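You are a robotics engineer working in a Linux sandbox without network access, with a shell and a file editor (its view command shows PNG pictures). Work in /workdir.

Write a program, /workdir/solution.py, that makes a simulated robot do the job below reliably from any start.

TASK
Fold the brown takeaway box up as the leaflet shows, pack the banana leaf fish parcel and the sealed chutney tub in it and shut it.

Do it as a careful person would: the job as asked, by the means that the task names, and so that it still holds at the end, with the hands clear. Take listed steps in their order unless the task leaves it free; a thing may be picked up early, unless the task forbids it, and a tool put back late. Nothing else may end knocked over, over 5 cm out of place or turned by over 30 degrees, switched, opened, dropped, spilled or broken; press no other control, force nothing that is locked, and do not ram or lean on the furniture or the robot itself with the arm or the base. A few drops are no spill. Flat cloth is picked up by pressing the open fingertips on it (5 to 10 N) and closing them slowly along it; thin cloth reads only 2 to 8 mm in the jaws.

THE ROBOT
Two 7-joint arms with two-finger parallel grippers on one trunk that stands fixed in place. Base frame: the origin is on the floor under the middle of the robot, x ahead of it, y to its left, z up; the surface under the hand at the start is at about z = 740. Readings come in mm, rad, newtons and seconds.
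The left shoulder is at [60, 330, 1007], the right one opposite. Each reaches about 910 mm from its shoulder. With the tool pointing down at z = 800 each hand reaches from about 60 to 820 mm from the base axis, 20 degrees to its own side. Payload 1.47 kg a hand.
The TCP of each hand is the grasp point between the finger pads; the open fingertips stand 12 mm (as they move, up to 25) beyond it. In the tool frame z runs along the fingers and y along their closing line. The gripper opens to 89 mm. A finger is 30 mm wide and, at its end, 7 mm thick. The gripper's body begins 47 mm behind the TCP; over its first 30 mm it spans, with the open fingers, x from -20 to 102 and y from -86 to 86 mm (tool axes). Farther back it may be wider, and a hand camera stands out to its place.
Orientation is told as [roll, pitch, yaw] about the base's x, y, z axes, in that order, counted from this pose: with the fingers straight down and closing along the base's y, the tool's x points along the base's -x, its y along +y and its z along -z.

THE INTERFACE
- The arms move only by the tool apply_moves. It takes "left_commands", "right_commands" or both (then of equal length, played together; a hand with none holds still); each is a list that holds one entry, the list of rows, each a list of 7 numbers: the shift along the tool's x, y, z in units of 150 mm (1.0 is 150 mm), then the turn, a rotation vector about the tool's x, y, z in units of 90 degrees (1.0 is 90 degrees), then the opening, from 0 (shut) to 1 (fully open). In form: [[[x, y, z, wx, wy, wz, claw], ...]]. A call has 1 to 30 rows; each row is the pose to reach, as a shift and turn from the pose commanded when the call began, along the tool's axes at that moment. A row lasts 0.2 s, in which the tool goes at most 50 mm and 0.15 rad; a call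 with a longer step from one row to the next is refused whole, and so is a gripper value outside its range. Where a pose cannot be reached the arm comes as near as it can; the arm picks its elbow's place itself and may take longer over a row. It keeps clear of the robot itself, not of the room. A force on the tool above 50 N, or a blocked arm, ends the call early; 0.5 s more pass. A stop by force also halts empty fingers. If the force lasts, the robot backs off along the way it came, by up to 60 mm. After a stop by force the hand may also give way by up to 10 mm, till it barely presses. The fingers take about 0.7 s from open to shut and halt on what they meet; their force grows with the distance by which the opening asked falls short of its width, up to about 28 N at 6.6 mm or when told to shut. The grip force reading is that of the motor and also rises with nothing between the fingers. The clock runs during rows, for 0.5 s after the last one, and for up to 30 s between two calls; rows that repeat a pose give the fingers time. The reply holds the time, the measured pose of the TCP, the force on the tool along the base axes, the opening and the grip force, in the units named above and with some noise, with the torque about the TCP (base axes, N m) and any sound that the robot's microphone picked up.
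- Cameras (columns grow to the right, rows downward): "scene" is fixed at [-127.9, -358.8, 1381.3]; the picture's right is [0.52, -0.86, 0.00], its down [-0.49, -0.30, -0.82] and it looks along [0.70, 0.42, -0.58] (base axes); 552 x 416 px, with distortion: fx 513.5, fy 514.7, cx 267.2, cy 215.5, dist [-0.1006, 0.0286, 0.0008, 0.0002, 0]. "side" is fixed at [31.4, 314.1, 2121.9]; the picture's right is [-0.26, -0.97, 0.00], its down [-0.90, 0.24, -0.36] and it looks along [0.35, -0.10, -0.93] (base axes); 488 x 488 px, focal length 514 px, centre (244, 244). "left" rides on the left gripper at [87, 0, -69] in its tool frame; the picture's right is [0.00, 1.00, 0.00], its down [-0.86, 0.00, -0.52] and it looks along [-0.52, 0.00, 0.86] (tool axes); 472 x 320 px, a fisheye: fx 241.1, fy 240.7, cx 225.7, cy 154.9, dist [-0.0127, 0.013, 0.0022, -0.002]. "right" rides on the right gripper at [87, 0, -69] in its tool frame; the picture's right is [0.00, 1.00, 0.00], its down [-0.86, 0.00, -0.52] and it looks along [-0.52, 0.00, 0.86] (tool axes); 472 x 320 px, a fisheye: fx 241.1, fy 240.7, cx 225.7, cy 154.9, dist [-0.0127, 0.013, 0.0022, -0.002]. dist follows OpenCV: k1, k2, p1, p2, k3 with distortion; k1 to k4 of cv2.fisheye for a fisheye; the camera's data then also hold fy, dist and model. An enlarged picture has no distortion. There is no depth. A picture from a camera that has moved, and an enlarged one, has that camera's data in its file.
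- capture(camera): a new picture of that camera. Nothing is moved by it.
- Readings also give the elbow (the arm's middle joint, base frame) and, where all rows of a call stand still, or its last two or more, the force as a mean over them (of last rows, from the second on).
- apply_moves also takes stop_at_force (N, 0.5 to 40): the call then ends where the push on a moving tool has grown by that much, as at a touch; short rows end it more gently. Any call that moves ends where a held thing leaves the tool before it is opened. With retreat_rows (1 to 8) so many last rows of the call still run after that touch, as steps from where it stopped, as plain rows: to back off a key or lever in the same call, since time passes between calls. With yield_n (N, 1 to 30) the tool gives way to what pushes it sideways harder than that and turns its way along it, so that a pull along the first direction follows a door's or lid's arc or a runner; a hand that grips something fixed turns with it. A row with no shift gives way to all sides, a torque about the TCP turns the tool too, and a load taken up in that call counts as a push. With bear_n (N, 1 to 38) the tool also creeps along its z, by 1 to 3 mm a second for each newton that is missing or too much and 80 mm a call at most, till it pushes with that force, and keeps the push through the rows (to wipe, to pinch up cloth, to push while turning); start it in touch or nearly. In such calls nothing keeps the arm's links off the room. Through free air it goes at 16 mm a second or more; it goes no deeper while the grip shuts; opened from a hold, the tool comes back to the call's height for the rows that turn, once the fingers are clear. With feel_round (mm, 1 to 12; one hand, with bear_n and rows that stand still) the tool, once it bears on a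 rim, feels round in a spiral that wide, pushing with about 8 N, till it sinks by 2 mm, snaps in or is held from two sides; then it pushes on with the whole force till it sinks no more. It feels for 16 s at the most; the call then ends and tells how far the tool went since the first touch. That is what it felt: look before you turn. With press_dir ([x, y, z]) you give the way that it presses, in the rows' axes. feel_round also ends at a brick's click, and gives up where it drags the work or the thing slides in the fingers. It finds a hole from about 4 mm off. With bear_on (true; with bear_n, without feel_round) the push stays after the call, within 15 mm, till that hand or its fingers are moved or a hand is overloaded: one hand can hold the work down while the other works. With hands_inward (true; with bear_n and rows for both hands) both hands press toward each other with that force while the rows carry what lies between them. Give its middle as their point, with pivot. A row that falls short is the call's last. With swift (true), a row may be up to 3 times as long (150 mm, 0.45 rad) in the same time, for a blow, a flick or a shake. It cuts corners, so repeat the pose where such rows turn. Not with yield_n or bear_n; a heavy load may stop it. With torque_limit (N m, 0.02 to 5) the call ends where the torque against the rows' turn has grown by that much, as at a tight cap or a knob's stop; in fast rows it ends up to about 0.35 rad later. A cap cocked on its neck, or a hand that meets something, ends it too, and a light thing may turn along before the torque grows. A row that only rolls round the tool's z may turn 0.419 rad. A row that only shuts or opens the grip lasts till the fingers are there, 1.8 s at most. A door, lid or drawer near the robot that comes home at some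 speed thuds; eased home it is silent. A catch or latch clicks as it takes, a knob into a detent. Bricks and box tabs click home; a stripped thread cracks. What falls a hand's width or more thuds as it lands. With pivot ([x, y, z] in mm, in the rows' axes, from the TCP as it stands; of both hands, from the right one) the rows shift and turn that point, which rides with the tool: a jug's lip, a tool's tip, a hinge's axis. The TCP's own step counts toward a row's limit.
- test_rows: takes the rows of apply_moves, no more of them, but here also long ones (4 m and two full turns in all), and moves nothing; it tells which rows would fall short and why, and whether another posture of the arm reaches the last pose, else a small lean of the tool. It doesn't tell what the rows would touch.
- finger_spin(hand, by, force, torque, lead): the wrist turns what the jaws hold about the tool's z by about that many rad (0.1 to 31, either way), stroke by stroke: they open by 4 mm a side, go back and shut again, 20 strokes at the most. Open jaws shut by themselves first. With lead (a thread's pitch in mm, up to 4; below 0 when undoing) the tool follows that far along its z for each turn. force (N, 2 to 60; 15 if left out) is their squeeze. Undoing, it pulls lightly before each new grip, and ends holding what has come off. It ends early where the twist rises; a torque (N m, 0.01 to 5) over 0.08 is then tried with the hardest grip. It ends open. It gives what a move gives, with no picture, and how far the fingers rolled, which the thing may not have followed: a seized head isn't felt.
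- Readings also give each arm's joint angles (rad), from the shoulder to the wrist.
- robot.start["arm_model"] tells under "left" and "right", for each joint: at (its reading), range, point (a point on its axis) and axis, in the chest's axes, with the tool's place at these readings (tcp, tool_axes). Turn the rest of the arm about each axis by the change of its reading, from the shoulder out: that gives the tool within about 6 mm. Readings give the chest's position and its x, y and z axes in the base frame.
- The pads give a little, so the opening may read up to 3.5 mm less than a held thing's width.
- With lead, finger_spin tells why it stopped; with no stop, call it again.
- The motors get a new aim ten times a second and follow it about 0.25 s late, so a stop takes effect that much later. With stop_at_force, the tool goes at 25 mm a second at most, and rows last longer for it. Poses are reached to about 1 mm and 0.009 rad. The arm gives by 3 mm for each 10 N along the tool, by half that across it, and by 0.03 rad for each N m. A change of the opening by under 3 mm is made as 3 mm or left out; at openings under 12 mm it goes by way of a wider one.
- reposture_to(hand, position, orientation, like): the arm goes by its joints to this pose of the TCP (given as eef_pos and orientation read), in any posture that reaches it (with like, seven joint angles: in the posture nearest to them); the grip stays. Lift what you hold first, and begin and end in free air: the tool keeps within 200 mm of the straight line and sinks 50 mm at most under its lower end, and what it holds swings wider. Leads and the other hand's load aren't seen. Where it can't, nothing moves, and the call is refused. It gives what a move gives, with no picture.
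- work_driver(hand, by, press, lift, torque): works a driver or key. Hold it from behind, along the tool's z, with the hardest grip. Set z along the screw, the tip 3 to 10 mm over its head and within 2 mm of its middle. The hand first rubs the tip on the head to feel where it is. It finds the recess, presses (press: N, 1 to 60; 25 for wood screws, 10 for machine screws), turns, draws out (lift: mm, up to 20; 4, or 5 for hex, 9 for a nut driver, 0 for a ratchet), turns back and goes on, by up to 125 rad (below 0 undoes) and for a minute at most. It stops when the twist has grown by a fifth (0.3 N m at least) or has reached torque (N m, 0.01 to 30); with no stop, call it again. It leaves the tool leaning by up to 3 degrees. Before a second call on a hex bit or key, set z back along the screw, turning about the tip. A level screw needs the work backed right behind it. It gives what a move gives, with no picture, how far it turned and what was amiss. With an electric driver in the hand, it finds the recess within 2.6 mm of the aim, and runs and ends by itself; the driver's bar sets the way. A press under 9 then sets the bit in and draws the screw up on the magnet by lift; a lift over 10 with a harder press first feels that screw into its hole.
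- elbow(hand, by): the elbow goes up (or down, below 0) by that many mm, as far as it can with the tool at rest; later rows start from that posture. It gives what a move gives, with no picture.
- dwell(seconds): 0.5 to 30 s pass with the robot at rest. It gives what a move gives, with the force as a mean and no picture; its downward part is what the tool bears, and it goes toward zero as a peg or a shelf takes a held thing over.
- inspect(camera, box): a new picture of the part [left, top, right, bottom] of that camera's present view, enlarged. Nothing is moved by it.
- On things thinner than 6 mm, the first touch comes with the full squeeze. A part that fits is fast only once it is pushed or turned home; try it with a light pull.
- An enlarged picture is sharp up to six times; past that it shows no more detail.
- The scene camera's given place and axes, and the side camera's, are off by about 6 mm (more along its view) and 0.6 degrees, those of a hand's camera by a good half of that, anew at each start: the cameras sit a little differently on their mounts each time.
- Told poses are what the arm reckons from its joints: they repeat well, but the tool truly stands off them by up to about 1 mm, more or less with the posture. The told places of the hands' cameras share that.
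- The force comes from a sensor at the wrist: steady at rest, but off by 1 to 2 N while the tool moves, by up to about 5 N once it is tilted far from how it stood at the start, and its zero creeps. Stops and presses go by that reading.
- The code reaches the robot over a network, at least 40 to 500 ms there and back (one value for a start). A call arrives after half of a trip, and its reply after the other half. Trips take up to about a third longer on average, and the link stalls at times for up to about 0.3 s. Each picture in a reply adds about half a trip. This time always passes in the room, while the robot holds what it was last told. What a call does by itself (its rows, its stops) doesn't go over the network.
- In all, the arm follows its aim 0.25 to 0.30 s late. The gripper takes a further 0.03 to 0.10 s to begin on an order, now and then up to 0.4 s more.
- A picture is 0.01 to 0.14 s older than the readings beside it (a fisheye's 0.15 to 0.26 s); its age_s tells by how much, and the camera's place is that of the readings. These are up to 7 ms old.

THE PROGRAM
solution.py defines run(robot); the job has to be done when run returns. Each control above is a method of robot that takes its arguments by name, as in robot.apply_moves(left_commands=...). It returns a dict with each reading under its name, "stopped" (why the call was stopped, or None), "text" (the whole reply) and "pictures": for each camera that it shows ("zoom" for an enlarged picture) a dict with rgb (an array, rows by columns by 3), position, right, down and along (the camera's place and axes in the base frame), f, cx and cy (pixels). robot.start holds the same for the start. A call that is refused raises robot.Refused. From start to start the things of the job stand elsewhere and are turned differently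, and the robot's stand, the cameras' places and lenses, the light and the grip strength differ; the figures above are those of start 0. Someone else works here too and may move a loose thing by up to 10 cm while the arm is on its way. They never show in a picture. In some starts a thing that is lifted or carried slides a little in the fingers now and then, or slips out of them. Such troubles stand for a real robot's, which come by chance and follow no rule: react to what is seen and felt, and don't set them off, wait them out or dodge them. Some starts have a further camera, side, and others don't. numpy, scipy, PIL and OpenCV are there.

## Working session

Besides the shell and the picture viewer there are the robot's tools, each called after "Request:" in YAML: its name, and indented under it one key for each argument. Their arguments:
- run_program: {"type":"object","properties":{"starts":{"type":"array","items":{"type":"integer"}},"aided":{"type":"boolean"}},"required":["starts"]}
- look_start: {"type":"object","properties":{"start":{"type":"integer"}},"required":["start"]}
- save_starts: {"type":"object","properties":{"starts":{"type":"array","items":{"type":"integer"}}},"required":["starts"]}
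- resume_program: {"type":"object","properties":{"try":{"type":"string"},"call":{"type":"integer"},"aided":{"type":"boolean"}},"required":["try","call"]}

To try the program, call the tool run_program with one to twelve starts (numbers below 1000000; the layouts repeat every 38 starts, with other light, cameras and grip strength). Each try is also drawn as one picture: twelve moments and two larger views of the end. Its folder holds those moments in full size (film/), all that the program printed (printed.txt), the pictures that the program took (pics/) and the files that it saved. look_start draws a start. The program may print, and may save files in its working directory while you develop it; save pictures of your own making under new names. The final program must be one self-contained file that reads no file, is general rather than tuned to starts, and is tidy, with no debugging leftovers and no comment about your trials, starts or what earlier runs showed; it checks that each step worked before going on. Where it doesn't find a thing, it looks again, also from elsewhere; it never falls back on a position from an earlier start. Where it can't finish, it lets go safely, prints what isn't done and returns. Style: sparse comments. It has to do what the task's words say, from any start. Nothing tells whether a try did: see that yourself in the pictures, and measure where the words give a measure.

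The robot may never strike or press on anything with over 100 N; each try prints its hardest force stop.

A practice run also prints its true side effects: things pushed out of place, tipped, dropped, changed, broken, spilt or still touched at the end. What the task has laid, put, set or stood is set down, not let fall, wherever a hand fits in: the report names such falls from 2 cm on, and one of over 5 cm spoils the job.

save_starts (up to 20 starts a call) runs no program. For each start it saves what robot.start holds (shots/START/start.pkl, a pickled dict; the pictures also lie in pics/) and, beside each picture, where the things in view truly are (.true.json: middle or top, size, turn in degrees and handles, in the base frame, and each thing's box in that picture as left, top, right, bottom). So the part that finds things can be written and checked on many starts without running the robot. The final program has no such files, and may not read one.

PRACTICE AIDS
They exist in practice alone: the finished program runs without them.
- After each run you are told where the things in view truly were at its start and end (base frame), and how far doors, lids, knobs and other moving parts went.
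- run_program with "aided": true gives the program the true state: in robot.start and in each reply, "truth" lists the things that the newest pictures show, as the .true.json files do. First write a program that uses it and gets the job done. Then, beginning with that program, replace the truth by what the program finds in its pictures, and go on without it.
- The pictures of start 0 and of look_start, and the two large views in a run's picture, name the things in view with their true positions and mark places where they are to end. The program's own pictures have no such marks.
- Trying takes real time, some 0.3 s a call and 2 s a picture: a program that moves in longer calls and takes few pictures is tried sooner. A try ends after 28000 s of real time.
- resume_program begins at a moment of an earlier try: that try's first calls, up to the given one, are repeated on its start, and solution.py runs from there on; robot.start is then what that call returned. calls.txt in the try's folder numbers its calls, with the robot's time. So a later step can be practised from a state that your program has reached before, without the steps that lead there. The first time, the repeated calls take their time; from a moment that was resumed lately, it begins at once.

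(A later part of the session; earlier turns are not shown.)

```bash
cd /workdir; cat src/steps.py
```

```text
PARKS = {'left': (280, 400, -90), 'right': (280, -420, 90)}
SURVEY = [(300, 200, 460, 0, 10), (500, 200, 460, 0, 10), (330, -60, 460, 0, 10),
          (600, 80, 430, 180, 5), (480, 250, 430, 270, 10)]
HIGH = 300


def view(x, y, z, yaw, back):
    """The waypoint that puts a hand's camera here, leaning back toward the vertical."""
    R = rot_z(yaw) @ rot([0, np.radians(back), 0]) @ DOWN
    return vec(x, y, TABLE + z) - R @ (87, 0, -69), R, JAWS


def park(hand):
    x, y, yaw = PARKS[hand]
    return vec(x, y, TABLE + HIGH + 24), rot_z(yaw) @ DOWN, 0


def expect(condition, trouble):
    if not condition:
        raise Failed(trouble)


class Bench:
    """Knows the box and the room, and holds, carries and looks at the box."""

    def __init__(self, robot):
        self.robot, self.rig = robot, Rig(robot)
        self.fix = {hand: np.zeros(6) for hand in SIDE}
        self.box = self.room = self.shots = self.holder = self.load = None
        self.done = set()

    def tip(self, *spot, **how):
        return self.box.tip(*spot, **how)

    def at(self, hand):
        return self.box.local(self.rig.fingertip(hand))

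    def force(self, hand):
        return self.rig.force(hand) @ self.box.R

    def pushing(self, waypoint, force, give):
        """Aims past the waypoint by what the arm yields under this force on the finger."""
        return waypoint[0] - give @ self.box.R @ force, *waypoint[1:]

    def shot(self, hand):
        picture = self.robot.capture(camera=hand)['pictures'][hand]
        return Shot(picture, self.rig.pose(hand), self.rig.width(hand), self.fix[hand])

    def go(self, **goals):
        """Takes the hands over everything to their goals; a hand without one is parked."""
        rig = self.rig
        routes = {hand: rig.route(hand, goals.get(hand, park(hand)), HIGH - 10) for hand in SIDE}
        try:
            rig.move_both({hand: route[:-2] for hand, route in routes.items()}, step=48)
        except OutOfReach:
            expect(min(rig.fingertip(hand)[2] for hand in SIDE) > TABLE + 150, 'an arm is stuck')
            for hand in SIDE:
                rig.posture(hand, routes[hand][-3])
        for hand in SIDE:
            out, twist = rig.elbow_out(hand), abs(rig.last[hand + '_joint angles'][2])
            if (len(goals) == 2 and (out < -15 or twist > 0.7) or hand in goals and out > 150
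                    or twist > 1.1):
                with suppress(self.robot.Refused):
                    rig.posture(hand, routes[hand][-3])
        rig.move_both({hand: route[-2:] for hand, route in routes.items()}, step=48)

    def get_ready(self):
        for hand in SIDE:
            low = park(hand)[0][2] - self.rig.aim[hand][0][2]
            self.rig.move(hand, [self.rig.raised(hand, max(low, 0))])
            self.rig.posture(hand, park(hand))

    def match(self, shots, calibrate=False):
        footprint, edges = shape(self.done)
        for fresh in (False, True)[self.box is None:]:
            start = rough_pose(shots, footprint) if fresh else self.box
            frame, support = fit_pose(shots, start, edges, calibrate)
            if support >= 19:
                self.box, self.shots = frame, shots
                return True
        return False

    def survey(self):
        shots = []
        for spot in SURVEY:
            self.go(left=view(*spot))
            shots.append(self.shot('left'))
        expect(self.match(shots, calibrate=self.room is None), 'the box is not to be found')
        self.fix['left'] = shots[0].fix
        self.room = Room(shots, self.box, shape(self.done)[0])

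    def look(self):
        if self.box is None:
            self.get_ready()
            return self.survey()
        for sign in (-1, 1):
            out = self.box.world((25 * sign, 75, 0))[:2] - shoulder('left')
            spot = shoulder('left') + out * min(1, 625 / norm(out))
            yaw = self.box.yaw + 90 + 90 * sign
            if abs(wrist_angle('left', spot, yaw) - 180) < 150:
                self.go(left=view(*spot, 310, yaw, 15))
                if self.match([self.shot('left')]):
                    return None
        return self.survey()

    def card_along(self, start, end):
        """Whether the last look shows unbroken card from one box point to the other."""
        votes = 0
        for shot in self.shots:
            pixels = shot.project(self.box.world(np.linspace(start, end, 12)))
            # Shade makes card and table warmer alike.
            tan = shot.read(shot.warmth + 0.22 * shot.light, pixels)
            tan = tan[shot.read(shot.clear, pixels) > 0.99]
            if len(tan) > 8:
                votes += 1 if tan.min() > max(0.13, tan.max() - 0.12) else -1
        return votes > 0

    def touch_down(self, hand, x, y, heading):
        """Feels for the bare table and returns its height."""
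        self.rig.move(hand, [self.tip(x, y, z, heading) for z in (6, 3, 1.5, 0, -1, -2, -2)])
        z = self.at(hand)[2]
        expect(z < 1.7 and self.force(hand)[2] > 0.8, 'no bare table beside the card')
        return z

    def hold(self, hand, x, y, heading, brace=(0, 0), force=34, tilt=0):
        """Pins the card to the table, already leaning against the push that is to come."""
        top = CARD + 6 * abs(sin(tilt))
        self.rig.move(hand, [self.tip(x, y, top + z, heading, tilt=tilt)
                             for z in (6, 3, 1, 0, -1, -1.5, -1.5)])
        give, (p, R, _) = self.rig.give(hand), self.rig.aim[hand]
        expect(self.force(hand)[2] < 15, 'the card is not flat under the finger')
        rest, self.holder = (p + give @ self.rig.force(hand), R, 0), hand
        self.rig.move(hand, [self.pushing(rest, f, give) for f in (
            (0, 0, 0.6 * force), (*brace, force), (*brace, force))], step=4)
        expect(self.force(hand)[2] > 0.6 * force, 'the card is not pinned')

    def unhold(self):
        hand, self.holder = self.holder, None
        (aim, R, _), p = self.rig.aim[hand], self.rig.pose(hand)[0]
        self.rig.move(hand, [(q, R, 0) for q in ((aim + p) / 2, p + (0, 0, 1), p + (0, 0, 8))])

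    def pinch(self, hand, x, y, heading):
        self.rig.move(hand, [self.tip(x, y, 20, heading, 40)], step=25)
        self.rig.move(hand, [self.tip(x, y, 20, heading)] * 4)
        expect(1 < self.rig.width(hand) < 12, 'the wall is not in the jaws')

    def unpinch(self, hand):
        self.rig.move(hand, [self.rig.raised(hand, z, 34) for z in (0, 0, 0, 60)], step=25)

    def arrange(self, stage):
        """Slides the box, by a wall that stands, to where there is room for the stage."""
        for _ in range(3):
            footprint = shape(self.done)[0]
            goal = better_pose(self.room, self.box, footprint, stage)
            if goal is None:
                return
            if 'front wall' in self.done:
                grips = [(hand, 0, -83, OUTWARD[hand]) for hand in SIDE]
            else:
                grips = [(hand, 99 * sign, 0, heading) for hand in SIDE for heading in (0, 180)
                         for name, sign in (('right', 1), ('left', -1))
                         if name + ' side' in self.done]
            (hand, x, y, heading), path = best_path(self.room, self.box, footprint, goal, grips)
            self.go(**{hand: self.tip(x, y, 75, heading, 40)})
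            self.pinch(hand, x, y, heading)
            if not self.rig.play({hand: [Frame(*pose).tip(x, y, 20, heading) for pose in path]},
                                 step=20, turn=0.07):
                self.box = Frame(*goal)
            self.unpinch(hand)
            self.look()


class Folder(Bench):
    """The folds. Card springs back, so each crease is bent well over and held for a while."""

    def confirm(self, fold, *vacated):
        """Counts the fold as done unless a look finds card along lines that it should vacate."""
        self.done.add(fold)
        self.look()
        if any(self.card_along(*line) for line in vacated):
            self.done.remove(fold)
            raise Failed('the fold has not stayed')

    def bend(self, hand, hinge, heading, length, end, seconds):
        """Cranks a flat panel up by its edge, with the narrow side of the shut fingers."""
        hinge, out = vec(*hinge), vec(sin(heading), -cos(heading))
        z0 = self.touch_down(hand, *(hinge + out * (length + 22)), heading)
        give, offset = self.rig.give(hand), 0

        def edge(angle, radius):
            reach = radius * cos(angle) + CARD / 2 * sin(angle) + 16 + offset
            return self.tip(*(hinge + out * reach),
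                            z0 + radius * sin(angle) + CARD / 2 * (1 - cos(angle)), heading)

        def arc(angle, short, inward=0, bear=0):
            lift = interp(angle, [0, 12, 90], [0, 5.5, 4.5])
            force = (*(out * (inward * cos(angle) + lift * sin(angle))),
                     inward * sin(angle) - lift * cos(angle) + bear)
            return self.pushing(edge(angle, length - short), force, give)

        self.rig.move(hand, [arc(0, 0, inward, 3) for inward in (0, 18, 18)], step=3)
        if self.force(hand)[:2] @ out > 8:
            offset = max((self.at(hand)[:2] - hinge) @ out - length - 16, -3)
            self.rig.move(hand, [arc(a, interp(a, [0, 45, 70], [0, 1, 6]),
                                     interp(a, [42, 65, 85], [18, 8, 0]))
                                 for a in (0, 3, *range(6, 51, 4), 55, 60, 65, 70, 78, 78)]
                          + [edge(a, length + 9) for a in (75, 75, 45, 10)])
        # Now that the panel stands off the table, the finger gets well under its edge.
        self.rig.move(hand, [arc(a, 7) for a in (*np.arange(end, 32, -9)[::-1], end)], step=12)
        self.rig.wait(seconds)
        bent = self.force(hand)
        self.rig.move(hand, [edge(end - back, length - 7) for back in (20, 40, 65, 75)])
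        self.rig.move(hand, [self.rig.raised(hand, 60)])
        expect(norm(bent - self.force(hand)) > 1.2, 'the panel slipped off the finger')

    def fold_panel(self, hand, hinge, heading, length, pin, end, seconds=8):
        out = vec(sin(heading), -cos(heading))
        self.go(**{hand: self.tip(*(hinge + out * (length + 22)), 70, heading),
                   OTHER[hand]: self.tip(*pin[:2], 70, pin[2])})
        self.hold(OTHER[hand], *pin, brace=-5 * out)
        self.bend(hand, hinge, heading, length, end, seconds)
        self.unhold()

    def confirm_side(self, sign):
        self.confirm('right side' if sign > 0 else 'left side',
                     [(sign * 104, 0, 0), (sign * 132, 0, 0)])

    def first_side(self):
        sign, hand, y, pin_y, heading = first_fold(self.room, self.box)
        self.fold_panel(hand, (99 * sign, y), 90 * sign, 50, (-62 * sign, pin_y, heading), 149)
        self.confirm_side(sign)

    def second_side(self):
        hand = 'left' if 'right side' in self.done else 'right'
        sign = -SIDE[hand]
        self.fold_panel(hand, (99 * sign, 0), 90 * sign, 50, (-62 * sign, 0, -90 * sign), 149)
        self.confirm_side(sign)

    def ears(self, hand):
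        sign, heading = -SIDE[hand], OUTWARD[hand]

        def face(end, angle, depth=1.5, z=17):
            normal = vec(cos(angle), sin(angle))
            radius = interp(angle, [-25, -20, 50, 110], [30, 44, 44, 37])
            x, y = (radius * vec(-sin(angle), cos(angle)) + normal * (CARD / 2 - depth)
                    + (16, 9) * np.clip(4 * normal, -1, 1))
            return self.tip(sign * (99 + x), end * (83.2 + y), z, heading)

        self.go(**{hand: face(-1, -25, -14, 80),
                   OTHER[hand]: self.tip(-62 * sign, 0, 70, -heading)})
        self.hold(OTHER[hand], -62 * sign, 0, -heading, force=28)
        for end in (-1, 1):
            # The finger rises as it pushes, which keeps the ear's corner off the base.
            self.rig.move(hand, [face(end, -25, -14, z) for z in (80, 8)]
                          + [face(end, a, z=interp(a, [0, 70], [8, 17]))
                             for a in (*range(-20, 148, 10), 148, 148)], step=25)
            expect(norm(self.force(hand)) < 8, 'an ear is caught')
            self.rig.wait(8)
            self.rig.move(hand, [face(end, a) for a in (133, 118, 100, 90, 80)]
                          + [face(end, 80, -4), face(end, 80, -6, 80)])
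        # The ears have pulled the side outward a little.
        self.rig.move(hand, [self.tip(sign * x, 0, z, heading) for x, z in (
            (142, 80), (142, 30), (120, 30), *[(112, 30)] * 8, (130, 30))], step=25)
        self.unhold()
        self.confirm(hand + ' ears', *([(sign * 101, end * 95, 35), (sign * 106, end * 130, 35)]
                                       for end in (-1, 1)))

    def hold_base(self, right):
        self.go(left=self.tip(-35, 50, 80, -90, tilt=-15), right=right)
        self.hold('left', -35, 50, -90, force=26, tilt=-15)

    def roll_front(self):
        """Raises the front wall by the blank's end and rolls that end over into the box."""
        def end(angle, short, drop=0):
            r = 104.4 - short
            return self.tip(15, -86.6 - r * cos(angle) - CARD / 2 * sin(angle) + offset,
                            z0 + max(0.3 * drop, r * sin(angle) - drop), 0)

        def over(wall, top, x=15):
            a = wall + top
            y = -86.6 - 50 * cos(wall) - 46 * cos(a) - CARD / 2 * sin(a)
            return self.tip(x, y + offset + interp(a, [175, 205], [0, 24]),
                            z0 + 50 * sin(wall) + 46 * sin(a) + CARD / 2 * (1 - cos(a)), 0)

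        move = partial(self.rig.move, 'right')
        self.hold_base(self.tip(15, -216, 80, 0))
        z0, offset = self.touch_down('right', 15, -216, 0), -15.5
        move([self.tip(15, -198.5, z0 - 0.6, 0)] * 2, step=4)
        untouched = self.force('right')[1] < -4
        if untouched:
            # A light first lift sets the crease, so that the finger can get under the edge.
            offset = self.at('right')[1] + 191
            move([end(a, interp(a, [0, 15, 30], [8, 5.5, 4.5]))
                  for a in (1, 2.5, 4, *range(6, 31, 3))])
            self.rig.wait(4)
            move([end(a, 3) for a in (24, 18, 12)] + [self.tip(15, -216, z, 0) for z in (16, z0 + 3)])
        move([end(a, interp(a, [8, 20, 33, 48, 70], [3, 6, 11, 14, 15]), 10)
              for a in (7, 7, 10, 13, 16, 20, 24, 28, 33, 38, 43, 48, 55, 62, 70)], step=8)
        for part in ([(58, 50), (72, 48), (88, 46)], [(90, 60), (90, 75)], [(90, 90), (90, 102)],
                     [(90, 114), (90, 126)], [(90, 136), (90, 145)]):
            move([over(*angles) for angles in part], step=7)
            expect(norm(self.force('right')) < 22, 'the inner wall is caught')
        self.rig.wait(6)
        bent = self.force('right')
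        move([over(86, 116), over(80, 90, 25), over(65, 70, 45), self.tip(60, -95, 105, 0)])
        expect(norm(bent - self.force('right')) > 1 or not untouched, 'the wall slipped off')
        self.unhold()
        self.confirm('front roll', [(0, -125, 0), (0, -185, 0)])

    def front_wall(self):
        """Squeezes the inner wall against the outer one and presses its tabs into their slots."""
        def jaws(y, z, width, tilt, order=None):
            p, R, _ = self.tip(20, y + width / 2 * cos(tilt), z + width / 2 * sin(tilt), 90,
                               width, tilt)
            return p, R, width if order is None else order

        def squeeze(waypoints, turn):
            # The wall may seem to leave the jaws as it folds.
            if self.rig.play({'right': waypoints}, 4, turn):
                self.rig.play({'right': waypoints[-1:]}, 4, turn)
            expect(norm(self.force('right')) < 30, 'the inner wall is caught')

        move, width = partial(self.rig.move, 'right'), partial(self.rig.width, 'right')
        self.hold_base(jaws(-132, 96, 86, 26))
        move([jaws(-132, 26, 86, 26)])
        move([jaws(-112, 32, 86, 27)] + [jaws(-89, 40, 86, 28)] * 2 + [jaws(-89, 40, 48, 28)] * 3,
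             step=10)
        for part in ([(-89, 34, 48, 20), (-89, 26, 47, 14)], [(-88.5, 20, 43, 9), (-88, 14, 35, 2)]):
            squeeze([jaws(*spot) for spot in part], 0.05)
        # Leaning outward as they shut, the pads lift the tabs along over the base.
        for opening in (30, 22, 20, 20):
            squeeze([jaws(-91, 9, opening, -7)] * 3, 0.05)
            for tilt in (-7, -4, -1, 2, 4):
                squeeze([jaws(-88 + min(tilt, 0) / 2, 9, width(), tilt, 0)] * 4, 0.03)
            squeeze([jaws(-88, 9, width(), 0, 0)] * 4, 0.03)
            down = width() < 10.5
            if down:
                break
        move([self.tip(20, -83, z, 90, 88) for z in (12,) * 5 + (90,)])
        expect(down, 'the inner wall is not down')
        move([self.tip(20, -80, z, 90) for z in (70, 70, 58)])
        move([self.tip(20, -80, z, 90) for z in (53, 50, 50, 46, 46, 42, 42, 42)], step=2)
        move([self.tip(20, -80, 70, 90)])
        expect(self.rig.clicks >= 2, 'the tabs have not clicked home')
        self.unhold()
        self.confirm('front wall')

    def flap(self):
        # Left half bent, the flap later presses on the front wall and keeps the lid shut.
        self.fold_panel('left', (-15, 299.3), 180, 41.2, (25, 175, 90), 103, 4)
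        self.confirm('flap')

    def wing(self, hand):
        sign = -SIDE[hand]
        self.fold_panel(hand, (94.4 * sign, 232), 90 * sign, 41.8, (-55 * sign, 232, -90 * sign),
                        155)
        self.confirm(hand + ' wing', [(sign * 99, 180, 0), (sign * 127, 180, 0)])

    def back_wall(self):
        """Swings back wall and lid up together, by the left wing."""
        def wing(angle, width=3, back=0):
            p, R, _ = self.tip(-94.4, 86.6 + 108.4 * cos(angle) - 15 * sin(angle),
                               CARD / 2 + 108.4 * sin(angle) + 15 * cos(angle), 0, width,
                               interp(angle, [0, 88], [-35, 45]))
            return p - R[:, 2] * back, R, width if width > 3 else 0

        self.go(left=wing(0, 36, 70), right=self.tip(55, -83, 75, 90, 40))
        self.pinch('right', 55, -83, 90)
        self.rig.move('left', [wing(0, 36)], step=20)
        self.rig.move('left', [wing(0)] * 4)
        expect(1 < self.rig.width('left') < 6, 'the wing is not in the jaws')
        self.rig.move('left', [wing(a) for a in (*range(10, 81, 10), 88)], step=10, turn=0.08)
        self.rig.wait(8)
        expect(self.rig.width('left') > 1, 'the wing slipped out')
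        self.rig.move('left', [wing(a) for a in (80, 70, 60, 50, 42)], step=10, turn=0.08)
        self.rig.move('left', [wing(42, 36)] * 3 + [wing(42, 36, 60), self.tip(-94, 120, 220, 0, 36)])
        self.unpinch('right')
        self.confirm('back wall')

    def lid(self):
        """The left hand swings the lid over and pins the box; the right one tucks the flap in."""
        def stop(y, z):
            return self.tip(0, y, z, 90, tilt=15)

        def rim(angle):
            return self.tip(0, 102.6 + 212 * cos(angle) + CARD / 2 * sin(angle),
                            212 * sin(angle) - 18, 180)

        def top(angle, radius=140, lean=0):
            y = 86.6 - radius * sin(angle) + CARD / 2 * cos(angle)
            z = 50 + radius * cos(angle) + CARD / 2 * (1 + sin(angle))
            return self.tip(0, y + 16 * cos(lean), z - 16 * sin(lean), 180, tilt=-lean)

        def flat(angle, force=14):
            # Laid flat across the hinge, the fingertip both sets the lid's angle and pins the box.
            return self.pushing(top(angle, 27, 90 - angle), (0, 0, force), self.rig.give('left'))

        move = self.rig.move
        self.go(left=self.tip(0, 295, 185, 180), right=stop(-110, 90))
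        move('right', [stop(-100, 30), stop(-95.5, 30)], step=25)
        move('left', [self.tip(0, 295, 110, 180)] + [rim(a) for a in (36, 42, 46, *range(50, 91, 5))]
             + [top(a) for a in range(4, 41, 4)], step=25)
        move('right', [stop(-135, 58), stop(-135, 90)], step=20)
        move('left', [top(*spot) for spot in ((44,), (48,), (52, 110, 5), (56, 80, 10), (60, 50, 16),
                                              (64, 27, 21))], step=12)
        for further in (0, 3, 6):
            move('left', [top(64, 27, 21), flat(69, 4), flat(69), flat(69)], step=3)
            expect(6 < self.force('left')[2] < 28, 'the hinge is not under the finger')
            # The finger goes the way of the flap's edge, so that nothing has to slide.
            move('right', [stop(-68 - 42 * cos(a), 100 - 42 * sin(a)) for a in range(10, 71, 10)]
                 + [stop(further - 77, 59)] * 2, step=4)
            expect(norm(self.force('right')) < 15, 'the flap is caught')
            move('left', [flat(79, 17)] * 3, turn=0.025)
            move('right', [stop(-110, 58), self.tip(70, -140, 95, 90)], step=20)
            move('left', [flat(86), flat(86), flat(84, 0), top(70, 27, 6)], step=3, turn=0.025)
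            move('left', [self.tip(0, y, 100, 180) for y in (70, -20)], step=20)
            caught = self.rig.play({'left': [self.tip(0, -20, 53, 180)] * 2}, 3, stop_at_force=9)
            if not caught or self.at('left')[2] < 58:
                break
            move('left', [self.tip(0, y, 100, 180) for y in (-20, 70)] + [top(55, 27, 21)], step=20)
        else:
            raise Failed('the flap does not go in')
        self.rig.wait(8)
        move('left', [self.rig.raised('left', 15)], step=3)
        self.confirm('lid')
        x, y, _ = self.box.world((-220, -20, 0))
        self.go(left=view(x, y, 230, self.box.yaw, -12))
        self.shots = [self.shot('left')]
        if self.card_along((95, -55, 63), (95, -15, 63)):
            self.done.remove('lid')
            raise Failed('it has sprung open')
```

```bash
cd /workdir; cat src/plan.py src/room.py src/main.py; cat src/x_log.py
```

```text
REACH = 705
OUTWARD = {'left': -90, 'right': 90}

# What a stage needs: the base's setback from the table's edge, the spots where a hand works
# (hand, X, Y, heading, on the table), and left and right spots with the gap between the arms.
STAGES = {
    'ears': (60, [(hand, -SIDE[hand] * x, y, OUTWARD[hand], touch) for hand in SIDE
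                  for x, y, touch in ((171, 0, True), (142, 95, False), (125, 135, False),
                                      (142, -95, False), (125, -135, False))],
             [((-62, 0), (60, -55), 78), ((-60, -55), (62, 0), 78)]),
    'front': (90, [('right', 15, -216, 0, True), ('right', 20, -200, 90, False),
                   ('left', -35, 100, -90, False)],
              [((-35, 50), (15, -70), 73)]),
    'lid': (20, [('left', -158, 232, -90, True), ('right', 158, 232, 90, True),
                 ('left', -15, 364, 180, True), ('left', -94, 195, 0, False),
                 ('right', 55, -83, 90, False)],
            [((-15, 300), (25, 175), 68)]),
    'pack': (80, [('left', 0, 305, 180, False), ('right', 0, -180, 90, False),
                  ('right', 125, 200, 90, True)],
             [((0, 58), (0, -81), 73)]),
}


def spread(poses, points):
    """Box points in the base frame, for each of many poses."""
    x, y = np.array(points, float).T
    c, s = cos(poses[..., 2:]), sin(poses[..., 2:])
    return np.stack([poses[..., :1] + c * x - s * y, poses[..., 1:2] + s * x + c * y], -1)


def hand_slack(room, poses, hand, x, y, heading, touch=False):
    """How many mm are to spare around an upright hand at this box point."""
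    stalk = vec(sin(heading), -cos(heading))
    tip, camera = np.moveaxis(spread(poses, [(x, y), (x, y) + 95 * stalk]), -2, 0)
    out = norm(tip - shoulder(hand), axis=-1)
    wrist = wrist_angle(hand, tip, poses[..., 2] + 90 + heading)
    slack = [room.grid.read(room.tall, tip) - 60, room.grid.read(room.tall, camera) - 30,
             REACH - out, out - 200, tip[..., 0] - 195, 1.8 * (169 - np.abs(wrist - 180))]
    if touch:
        slack += [room.grid.read(room.any, tip) - 20, tip[..., 0] - room.edge - 12]
    return np.min(slack, axis=0)


def arm_gap(poses, left, right):
    """The gap between the arms seen from above, below zero where they cross."""
    tips = np.moveaxis(spread(poses, [left, right]), -2, 0)
    gaps = []
    for hand, own, other in zip(SIDE, tips, tips[::-1]):
        arm, other = own - shoulder(hand), other - shoulder(hand)
        k = np.clip((arm * other).sum(axis=-1) / (arm * arm).sum(axis=-1), 0, 1)
        crossed = (k < 1) & (SIDE[hand] * wrap(bearing(other) - bearing(arm)) > 0)
        gaps.append(norm(other - k[..., None] * arm, axis=-1) * np.where(crossed, -1, 1))
    return np.minimum(*gaps)


def outline_slack(room, poses, footprint):
    points = np.vstack([np.linspace(a, b, int(norm(b - a) / 25) + 1, endpoint=False)
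                        for a, b in zip(footprint, np.roll(footprint, -1, axis=0))])
    return room.grid.read(room.any, spread(poses, points)).min(axis=-1)


def first_fold(room, frame):
    """How to fold a side where the blank lies: sign, lifter, its Y, the holder's Y and heading."""
    def merit(choice):
        sign, hand, y, off, turn = choice
        pose, hold = frame.pose[None], (-62 * sign, y + off)
        slack = [hand_slack(room, pose, OTHER[hand], *hold, turn - 90 * sign, True)]
        for x in (171, 125, 78):
            slack += [hand_slack(room, pose, hand, sign * x, y, 90 * sign, x > 150),
                      arm_gap(pose, *((sign * x, y), hold)[::SIDE[hand]]) - 100]
        return min(np.min(slack), 30) - 0.1 * abs(y) - 0.3 * abs(off) - 0.1 * abs(turn)

    sign, hand, y, off, turn = max(product((1, -1), SIDE, (0, -30, 30, -60, 60), (0, -40, 40),
                                           (0, -45, 45)), key=merit)
    return sign, hand, y, y + off, turn - 90 * sign


def better_pose(room, frame, footprint, stage):
    """Where the box should go for this stage, or None if it will do where it is."""
    poses = np.stack(np.meshgrid(np.arange(260, 640, 10.), np.arange(-120, 260, 10.),
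                                 np.arange(-114, -65, 4.)), -1).reshape(-1, 3)
    poses = np.vstack([frame.pose, poses])
    setback, spots, pairs = STAGES[stage]
    slack = np.min([outline_slack(room, poses, footprint), poses[:, 0] - room.edge - setback,
                    outline_slack(room, (poses + frame.pose) / 2, footprint) + 35]
                   + [hand_slack(room, poses, *spot) for spot in spots]
                   + [arm_gap(poses, left, right) - gap for left, right, gap in pairs], axis=0)
    merit = (np.minimum(slack, 18) - 0.5 * np.abs(wrap(poses[:, 2] + 90))
             - 0.02 * norm(poses[:, :2] - frame.pose[:2], axis=1) - 0.02 * np.abs(poses[:, 1] - 80))
    return None if merit[0] > merit.max() - 8 else poses[merit.argmax()]


def best_path(room, frame, footprint, goal, grips):
    """The grip and the poses by which to slide the box to the goal, around other things."""
    k = np.linspace(0, 1, 25)[:, None]
    line = frame.pose + k * vec(*(goal - frame.pose)[:2], wrap(goal[2] - frame.yaw))
    waves = sin(180 * k * (1, 2, 3)) / (1, 2, 3)
    rng, bend = np.random.default_rng(0), np.zeros((3, 3))
    for scale in (1, 1, 0.7, 0.5, 0.3, 0.2, 0.1):
        bends = bend + rng.normal(size=(150, 3, 3)) * (60, 60, 20) * scale
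        bends[0] = bend
        paths = line + waves @ bends
        length = norm(np.diff(paths, axis=1) * (1, 1, 3), axis=2).sum(axis=1)
        box = np.minimum(outline_slack(room, paths, footprint), paths[..., 0] - room.edge - 10)
        hands = np.array([hand_slack(room, paths, *grip) for grip in grips])
        cost = (length + (np.maximum(15 - box, 0) ** 2).sum(axis=1)
                + (np.maximum(20 - hands, 0) ** 2).sum(axis=2)
                + vec(*(40 * SIDE[grip[0]] * np.sign(grip[1]) for grip in grips))[:, None])
        grip, best = np.unravel_index(cost.argmin(), cost.shape)
        bend = bends[best]
    return grips[grip], paths[best]


class Room:
    """Where the table's near edge is, and how far any spot is from the things around."""

    def __init__(self, shots, frame, footprint):
        grid = self.grid = Grid(4)
        own = grid.distance(grid.fill(spread(frame.pose, footprint))) < 9
        plans = [shot.plan(grid) for shot in shots]
        self.edge = self.near_edge(plans, own)
        votes = count = leaf = 0
        for shot, (seen, *colours) in zip(shots, plans):
            offset = grid.points() - shot.position
            seen = seen & (norm(offset[..., :2], axis=2) < -1.7 * offset[..., 2])
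            seen &= grid.x > self.edge + 12
            sharp = ((ndimage.gaussian_gradient_magnitude(shot.light, 1) > 0.035)
                     | (ndimage.gaussian_gradient_magnitude(shot.warmth, 1) > 0.022))
            sharp = (shot.read(sharp, shot.project(grid.points())) > 0.5) & seen & ~own
            votes, count = votes + seen * self.solid(sharp), count + seen
            leaf = leaf + seen * leaf_green(*colours)
        things = (votes >= 0.5 * count) & (grid.x > self.edge + 12) & ~own
        things = ndimage.binary_opening(things, iterations=2)
        leaf = ndimage.binary_opening(things & (leaf >= np.maximum(0.5 * count, 1)), iterations=2)
        tray = grid.distance(leaf) < 130 if leaf.any() else leaf
        things |= grid.x < 140
        self.any, self.tall = grid.distance(things), grid.distance(things & ~tray & (grid.x > 140))

    def near_edge(self, plans, own):
        table = count = 0
        for seen, light, warmth, _ in plans:
            seen = seen & ~own & (np.abs(self.grid.y) < 400)
            pale = (light > -0.7) & (warmth < 0.2)
            table, count = table + (seen & pale).sum(axis=1), count + seen.sum(axis=1)
        share = (table + 0.5) / (count + 1)
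        return self.grid.x[np.cumsum(share[:110] - 0.5).argmin(), 0] + 2

    def solid(self, sharp):
        labels, _ = ndimage.label(sharp, np.ones((3, 3)))
        sharp = sharp & (np.bincount(labels.ravel())[labels] > 12)
        grown = ndimage.binary_fill_holes(self.grid.distance(sharp) < 36)
        return self.grid.distance(grown) < -36


SEARCH = [[(300, -200, 380, 0, 0), (480, -460, 380, 90, 0), (690, -220, 350, 180, 0)],
          [(330, -50, 380, 0, 0), (420, -280, 380, 90, 0), (650, -100, 330, 180, 0)],
          [(330, -400, 380, 0, 0), (560, -520, 330, 90, 0), (690, -380, 350, 180, 0)]]

# How each thing is found from afar and from close by, the fingertips' height on it, the
# opening that holds it gently, and the spots and headings that suit it in the box.
Thing = namedtuple('Thing', 'find close height grip spots headings')
THINGS = {'parcel': Thing(find_parcel, close_parcel, 9, 45, [(-36, 5)], (0, 180)),
          'tub': Thing(find_tub, close_tub, 16, 46,
                       [(45, 5), (-45, 5), *product((60, -60), (-22, 30))], (90,))}


class Job(Folder):
    def wrist(self, waypoint):
        return wrist_angle('right', waypoint[0][:2], bearing((waypoint[1] @ DOWN)[:, 0]))

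    def grasp(self, name, frame, z, width):
        """The waypoint over a thing, with the camera away from the box and the wrist free."""
        def merit(waypoint):
            outward = waypoint[1][:, 0] @ self.box.R[:, 0]
            return outward - max(0, abs(self.wrist(waypoint) - 180) - 155)

        if name == 'tub':
            frame = Frame(*frame.pose[:2], self.box.yaw + 90)
        return *max((frame.tip(0, 0, z, heading, 52) for heading in (0, 180)), key=merit)[:2], width

    def hover(self, name):
        """Finds the thing, brings the hand over it and makes sure that it is still there."""
        thing = THINGS[name]
        for spots in SEARCH:
            shots = []
            for spot in spots:
                self.go(right=view(*spot))
                shots.append(self.shot('right'))
            far = thing.find(shots, Grid(2, (self.room.edge + 15, 850), (-620, 320)))
            if far:
                self.go(right=self.grasp(name, far, 75, 80))
                near = thing.close(self.shot('right'), far.origin)
                if near and norm(near.origin - far.origin) < 22:
                    return Frame(*(2 * near.pose[:2] + far.pose[:2]) / 3, near.yaw)
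        raise Failed('it is not to be seen')

    def pick(self, name):
        thing, frame, rig = THINGS[name], self.hover(name), self.rig
        rig.travel('right', self.grasp(name, frame, 62, 80))
        rig.move('right', [self.grasp(name, frame, thing.height, 80)] * 2, step=3, stop_at_force=5)
        rig.move('right', [rig.raised('right', 0, w) for w in (60, 56, 56, *[thing.grip] * 4)])
        self.load = name
        rig.move('right', [rig.raised('right', z) for z in (2, 6, 13, 22, 31, 38, 42)])
        expect(self.holding(), 'it is not in the jaws')

    def holding(self):
        return self.load and self.rig.last['right_grip_force'] > 3

    def set_down(self):
        """Lowers the load till it rests, then lets go."""
        p, R, width = self.rig.aim['right']
        for z, step in ((30, 4), (4, 1.25)):
            goal = vec(*p[:2], min(p[2], TABLE + z + tip_length(52))), R, width
            if self.rig.play({'right': [goal]}, step, stop_at_force=3.5):
                break
        self.load = None
        self.rig.move('right', [self.rig.raised('right', z, 66) for z in (0, 0, 0, 10, 80)], step=20)

    def packed(self, name):
        """A frame on the thing if the last look shows it in the box."""
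        frame = THINGS[name].find(self.shots, around(self.box.origin, 130))
        inside = frame and (np.abs(self.box.local(frame.origin)[:2]) < (76, 56)).all()
        return frame if inside else None

    def pack(self, name):
        def over(x, y, z):
            return *self.tip(x, y, thing.height + z, heading, 52)[:2], thing.grip

        def gap(spot):
            beside = np.abs(parcel.local(self.box.world((*spot, 0)))[:2]) - (26, 50)
            return min(norm(np.maximum(beside, 0)), 42)

        if self.packed(name):
            return
        thing, rig, parcel = THINGS[name], self.rig, self.packed('parcel')
        x, y = max(thing.spots, key=gap) if parcel else thing.spots[0]
        self.pick(name)
        now = self.wrist(rig.aim['right'])
        heading = min(thing.headings, key=lambda h: abs(self.wrist(self.tip(0, 0, 0, h)) - now))
        # It is carried low, and lifted over the wall at the last.
        low = [over(175, -10, 42)] if self.at('right')[0] > 160 else []
        for goal in [*low, over(175 if low else x, -10, 72), over(x, y, 72)]:
            rig.move('right', rig.route('right', goal)[:-1], step=18, turn=0.1)
            expect(self.holding(), 'it slipped out')
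        self.set_down()
        self.look()
        expect(self.packed(name), 'it is not in its place')

    def back_off(self):
        """Lets go of whatever is held and lifts both hands, the pinning one last."""
        if self.holding():
            self.set_down()
        self.load = None
        for hand in sorted(SIDE, key=lambda hand: hand == self.holder):
            if hand == self.holder:
                self.unhold()
            width = self.rig.width(hand)
            width = 0 if width < 1 else min(width + 20, JAWS)
            self.rig.play({hand: [self.rig.raised(hand, z, width) for z in (0, 0, 0, 70)]}, 15)

    def attempt(self, name, stage, work):
        for again in range(3):
            try:
                if again or self.box is None:
                    self.look()
                if stage:
                    self.arrange(stage)
                work()
                return True
            except (Failed, self.robot.Refused) as trouble:
                print(f'{name}: {trouble}')
                with suppress(Failed, self.robot.Refused):
                    self.back_off()
        return False

    def steps(self):
        return [('first side', None, self.first_side),
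                ('second side', 'ears', self.second_side),
                ('left ears', 'ears', lambda: self.ears('left')),
                ('right ears', 'ears', lambda: self.ears('right')),
                ('front roll', 'front', self.roll_front),
                ('front wall', 'front', self.front_wall),
                ('flap', 'lid', self.flap),
                ('left wing', 'lid', lambda: self.wing('left')),
                ('right wing', 'lid', lambda: self.wing('right')),
                ('back wall', 'lid', self.back_wall),
                ('parcel', 'pack', lambda: self.pack('parcel')),
                ('tub', 'pack', lambda: self.pack('tub')),
                ('lid', None, self.lid)]


def run(robot):
    job = Job(robot)
    steps = job.steps()
    while steps and job.attempt(*steps[0]):
        steps.pop(0)
    with suppress(Failed, robot.Refused):
        job.go()
    if steps:
        print('Not done:', ', '.join(name for name, *_ in steps))


import pickle as _pk, sys as _sys, os as _os, re as _re
np.set_printoptions(precision=1,suppress=True,linewidth=200)
_LOG=open('log.txt','w'); _SHOTS=[]; _J={}; _T={}
def L(*a): print(*a,file=_LOG,flush=True)
def _angles(T):
    return ' '.join(sorted('%s=%d'%(''.join(w[0] for w in n.replace('brown takeaway box ','').split()).upper(),t['now']) for n,t in T.items() if abs(t.get('now',0))>=1))
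def _tpose(T):
    b=T.get('brown takeaway box')
    if not b: return None
    yaw=b['yaw']
    for n,k in (('lid',0),('back wall',0),('front wall',180)):
        n='brown takeaway box '+n
        if n in T:
            a=T[n]['axis']; y=np.degrees(np.arctan2(a[1],a[0]))+k; yaw=yaw+wrap(y-yaw); break
    return vec(*b['centre'][:2],yaw)
def _where():
    f=_sys._getframe(2); out=[]
    while f and len(out)<2:
        n=f.f_code.co_name
        if n not in ('move','move_both','_go','play','travel','go','wait','_play','_wait','<lambda>','_shot','_match'): out.append('%s:%d'%(n,f.f_lineno))
        f=f.f_back
    return '<'.join(out)
def _state(hands):
    j=_J['job']; r=j.rig
    if j.box is None: return ''
    return ' '.join('%s%s F%s w%.1f g%.0f'%(h[0].upper(),j.at(h),j.force(h),r.width(h),r.last[h+'_grip_force']) for h in SIDE if h in hands or h==j.holder)
def _extra(r):
    return [l for l in r['text'].split('\n') if l and not _re.match(r'(left|right)_|time|chest|(left|right) joints allow|stops so far|head pan',l) and 'changed by as much' not in l]
_note0=Rig.note
def _note(self,r):
    _note0(self,r); _J['n']=_J.get('n',0)+1; e=_extra(r)
    if e: L('    !!',e,*([r['left_joint angles'],r['right_joint angles']] if 'out of reach' in r['text'] else []))
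Rig.note=_note
def _el(r):
    o=[]
    for h in SIDE:
        d=r.aim[h][0][:2]-shoulder(h); d/=norm(d); q=r.last[h+'_joint angles']
        o.append('%.0f(%.1f,%.1f)'%((r.last[h+'_elbow'][:2]-shoulder(h))@vec(-d[1],d[0])*SIDE[h],q[2],q[6]))
    return 'el '+' '.join(o)
_le0=Rig.posture
def _le(self,h,g):
    a=_el(self)
    try: _le0(self,h,g)
    except Exception as e: L('  posture refused',e); raise
    L('  %.0f'%self.last['time'],'posture',h,a,'->',_el(self))
Rig.posture=_le
_go0=Bench.go
def _go(self,**g):
    _go0(self,**g)
    if HOVER and 'left' in g and g['left'][0][2]<TABLE+160: self.shot('left')
Bench.go=_go
HOVER=False
def _wrapfind(name,key):
    f0=THINGS[name].find
    def f(shots,grid):
        r=f0(shots,grid); t=next((s['T'][key] for s in _SHOTS[::-1] if key in s['T']),None)
        L('  find',name,'#%d'%(len(_SHOTS)-1),len(shots),r and r.pose,'err',t and r and (r.pose[:2]-t['centre'][:2],round(float(wrap(2*(r.yaw-t['yaw']))/2))),t and t['centre'])
        if HELP and len(shots)>1 and t and (not r or norm(r.pose[:2]-t['centre'][:2])>15): L('  HELPED'); return Frame(*t['centre'][:2],t['yaw'])
        return r
    c0=THINGS[name].close
    def c(shot,p):
        r=c0(shot,p); t=next((s['T'][key] for s in _SHOTS[::-1] if key in s['T']),None)
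        L('  close',name,'#%d'%(len(_SHOTS)-1),r and r.pose,'err',t and r and (r.pose[:2]-t['centre'][:2]),t and t['centre']); return r
    THINGS[name]=THINGS[name]._replace(find=f,close=c)
_wrapfind('parcel','banana leaf fish parcel'); _wrapfind('tub','sealed chutney tub')
HELP=False
_play0=Rig.play
def _play(self,paths,*a,**k):
    try: return _play0(self,paths,*a,**k)
    finally:
        w=_where()
        go=_sys._getframe(2).f_code.co_name=='go'
        if not(go and len(next(iter(paths.values())))>2): L('  %.0f'%self.last['time'],w,'' if w.startswith(('look','survey')) else _state(paths),_el(self) if go else '')
Rig.play=_play
_wait0=Rig.wait
def _wait(self,s): _wait0(self,s); L('  %.0f'%self.last['time'],'wait',_state(SIDE))
Rig.wait=_wait
def _shot(self,hand):
    c=self.robot.capture(camera=hand); T={t['name']:t for t in c.get('truth') or []}; _T.clear(); _T.update(T); p=c['pictures'][hand]
    _SHOTS.append(dict(hand=hand,pic=p,tool=self.rig.pose(hand),width=self.rig.width(hand),fix=self.fix[hand].copy(),T=T,done=set(self.done),box=self.box and self.box.pose,where=_where(),t=self.rig.last['time']))
    _pk.dump(_SHOTS[-1],open('shots.pkl','ab'))
    return Shot(p,self.rig.pose(hand),self.rig.width(hand),self.fix[hand])
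Bench.shot=_shot
_fit0=fit_pose
def fit_pose(shots,frame,edges,calibrate=False):
    f,s=_fit0(shots,frame,edges,calibrate); t=_tpose(_T)
    L('  fit #%d'%(len(_SHOTS)-1),f.pose,'sup %.0f'%s,'moved',f.pose-frame.pose,'err',None if t is None else f.pose-t,_angles(_T),shots[0].fix if calibrate else '')
    return f,s
_init0=Bench.__init__
def _init(self,robot): _init0(self,robot); _J['job']=self
Bench.__init__=_init
_att0=Job.attempt
def _att(self,name,*a):
    L('==',name,'t=%.1f'%self.rig.last['time'])
    if self.box: _pk.dump(dict(name=name,t=self.rig.last['time'],box=self.box.pose,done=set(self.done),fix=self.fix,clicks=self.rig.clicks,aim=dict(self.rig.aim),start={k:self.robot.start.get(k) for k in ('arm_model','chest position')}),open('states.pkl','ab'))
    return _att0(self,name,*a)
Job.attempt=_att
_back0=Job.back_off
def _back(self):
    L('  FAILED',_sys.exc_info()[1]); _J['fails']=_J.get('fails',0)+1
    if _J['fails']>MAXFAIL: raise SystemError('dev stop')
    _back0(self)
Job.back_off=_back
_bp0=best_path
def best_path(room,frame,fp,goal,grips):
    g,p=_bp0(room,frame,fp,goal,grips); L('  carry',goal,g,'edge',room.edge,'outline %.0f hand %.0f'%(outline_slack(room,p,fp).min(),hand_slack(room,p,*g).min())); return g,p
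_room0=Room.__init__
def _room(self,*a): _room0(self,*a); _pk.dump((self.edge,np.float16(self.any),np.float16(self.tall)),open('room.pkl','wb'))
Room.__init__=_room
MAXFAIL=2
_run0=run
def run(robot):
    try: _run0(robot)
    except SystemError: pass
```

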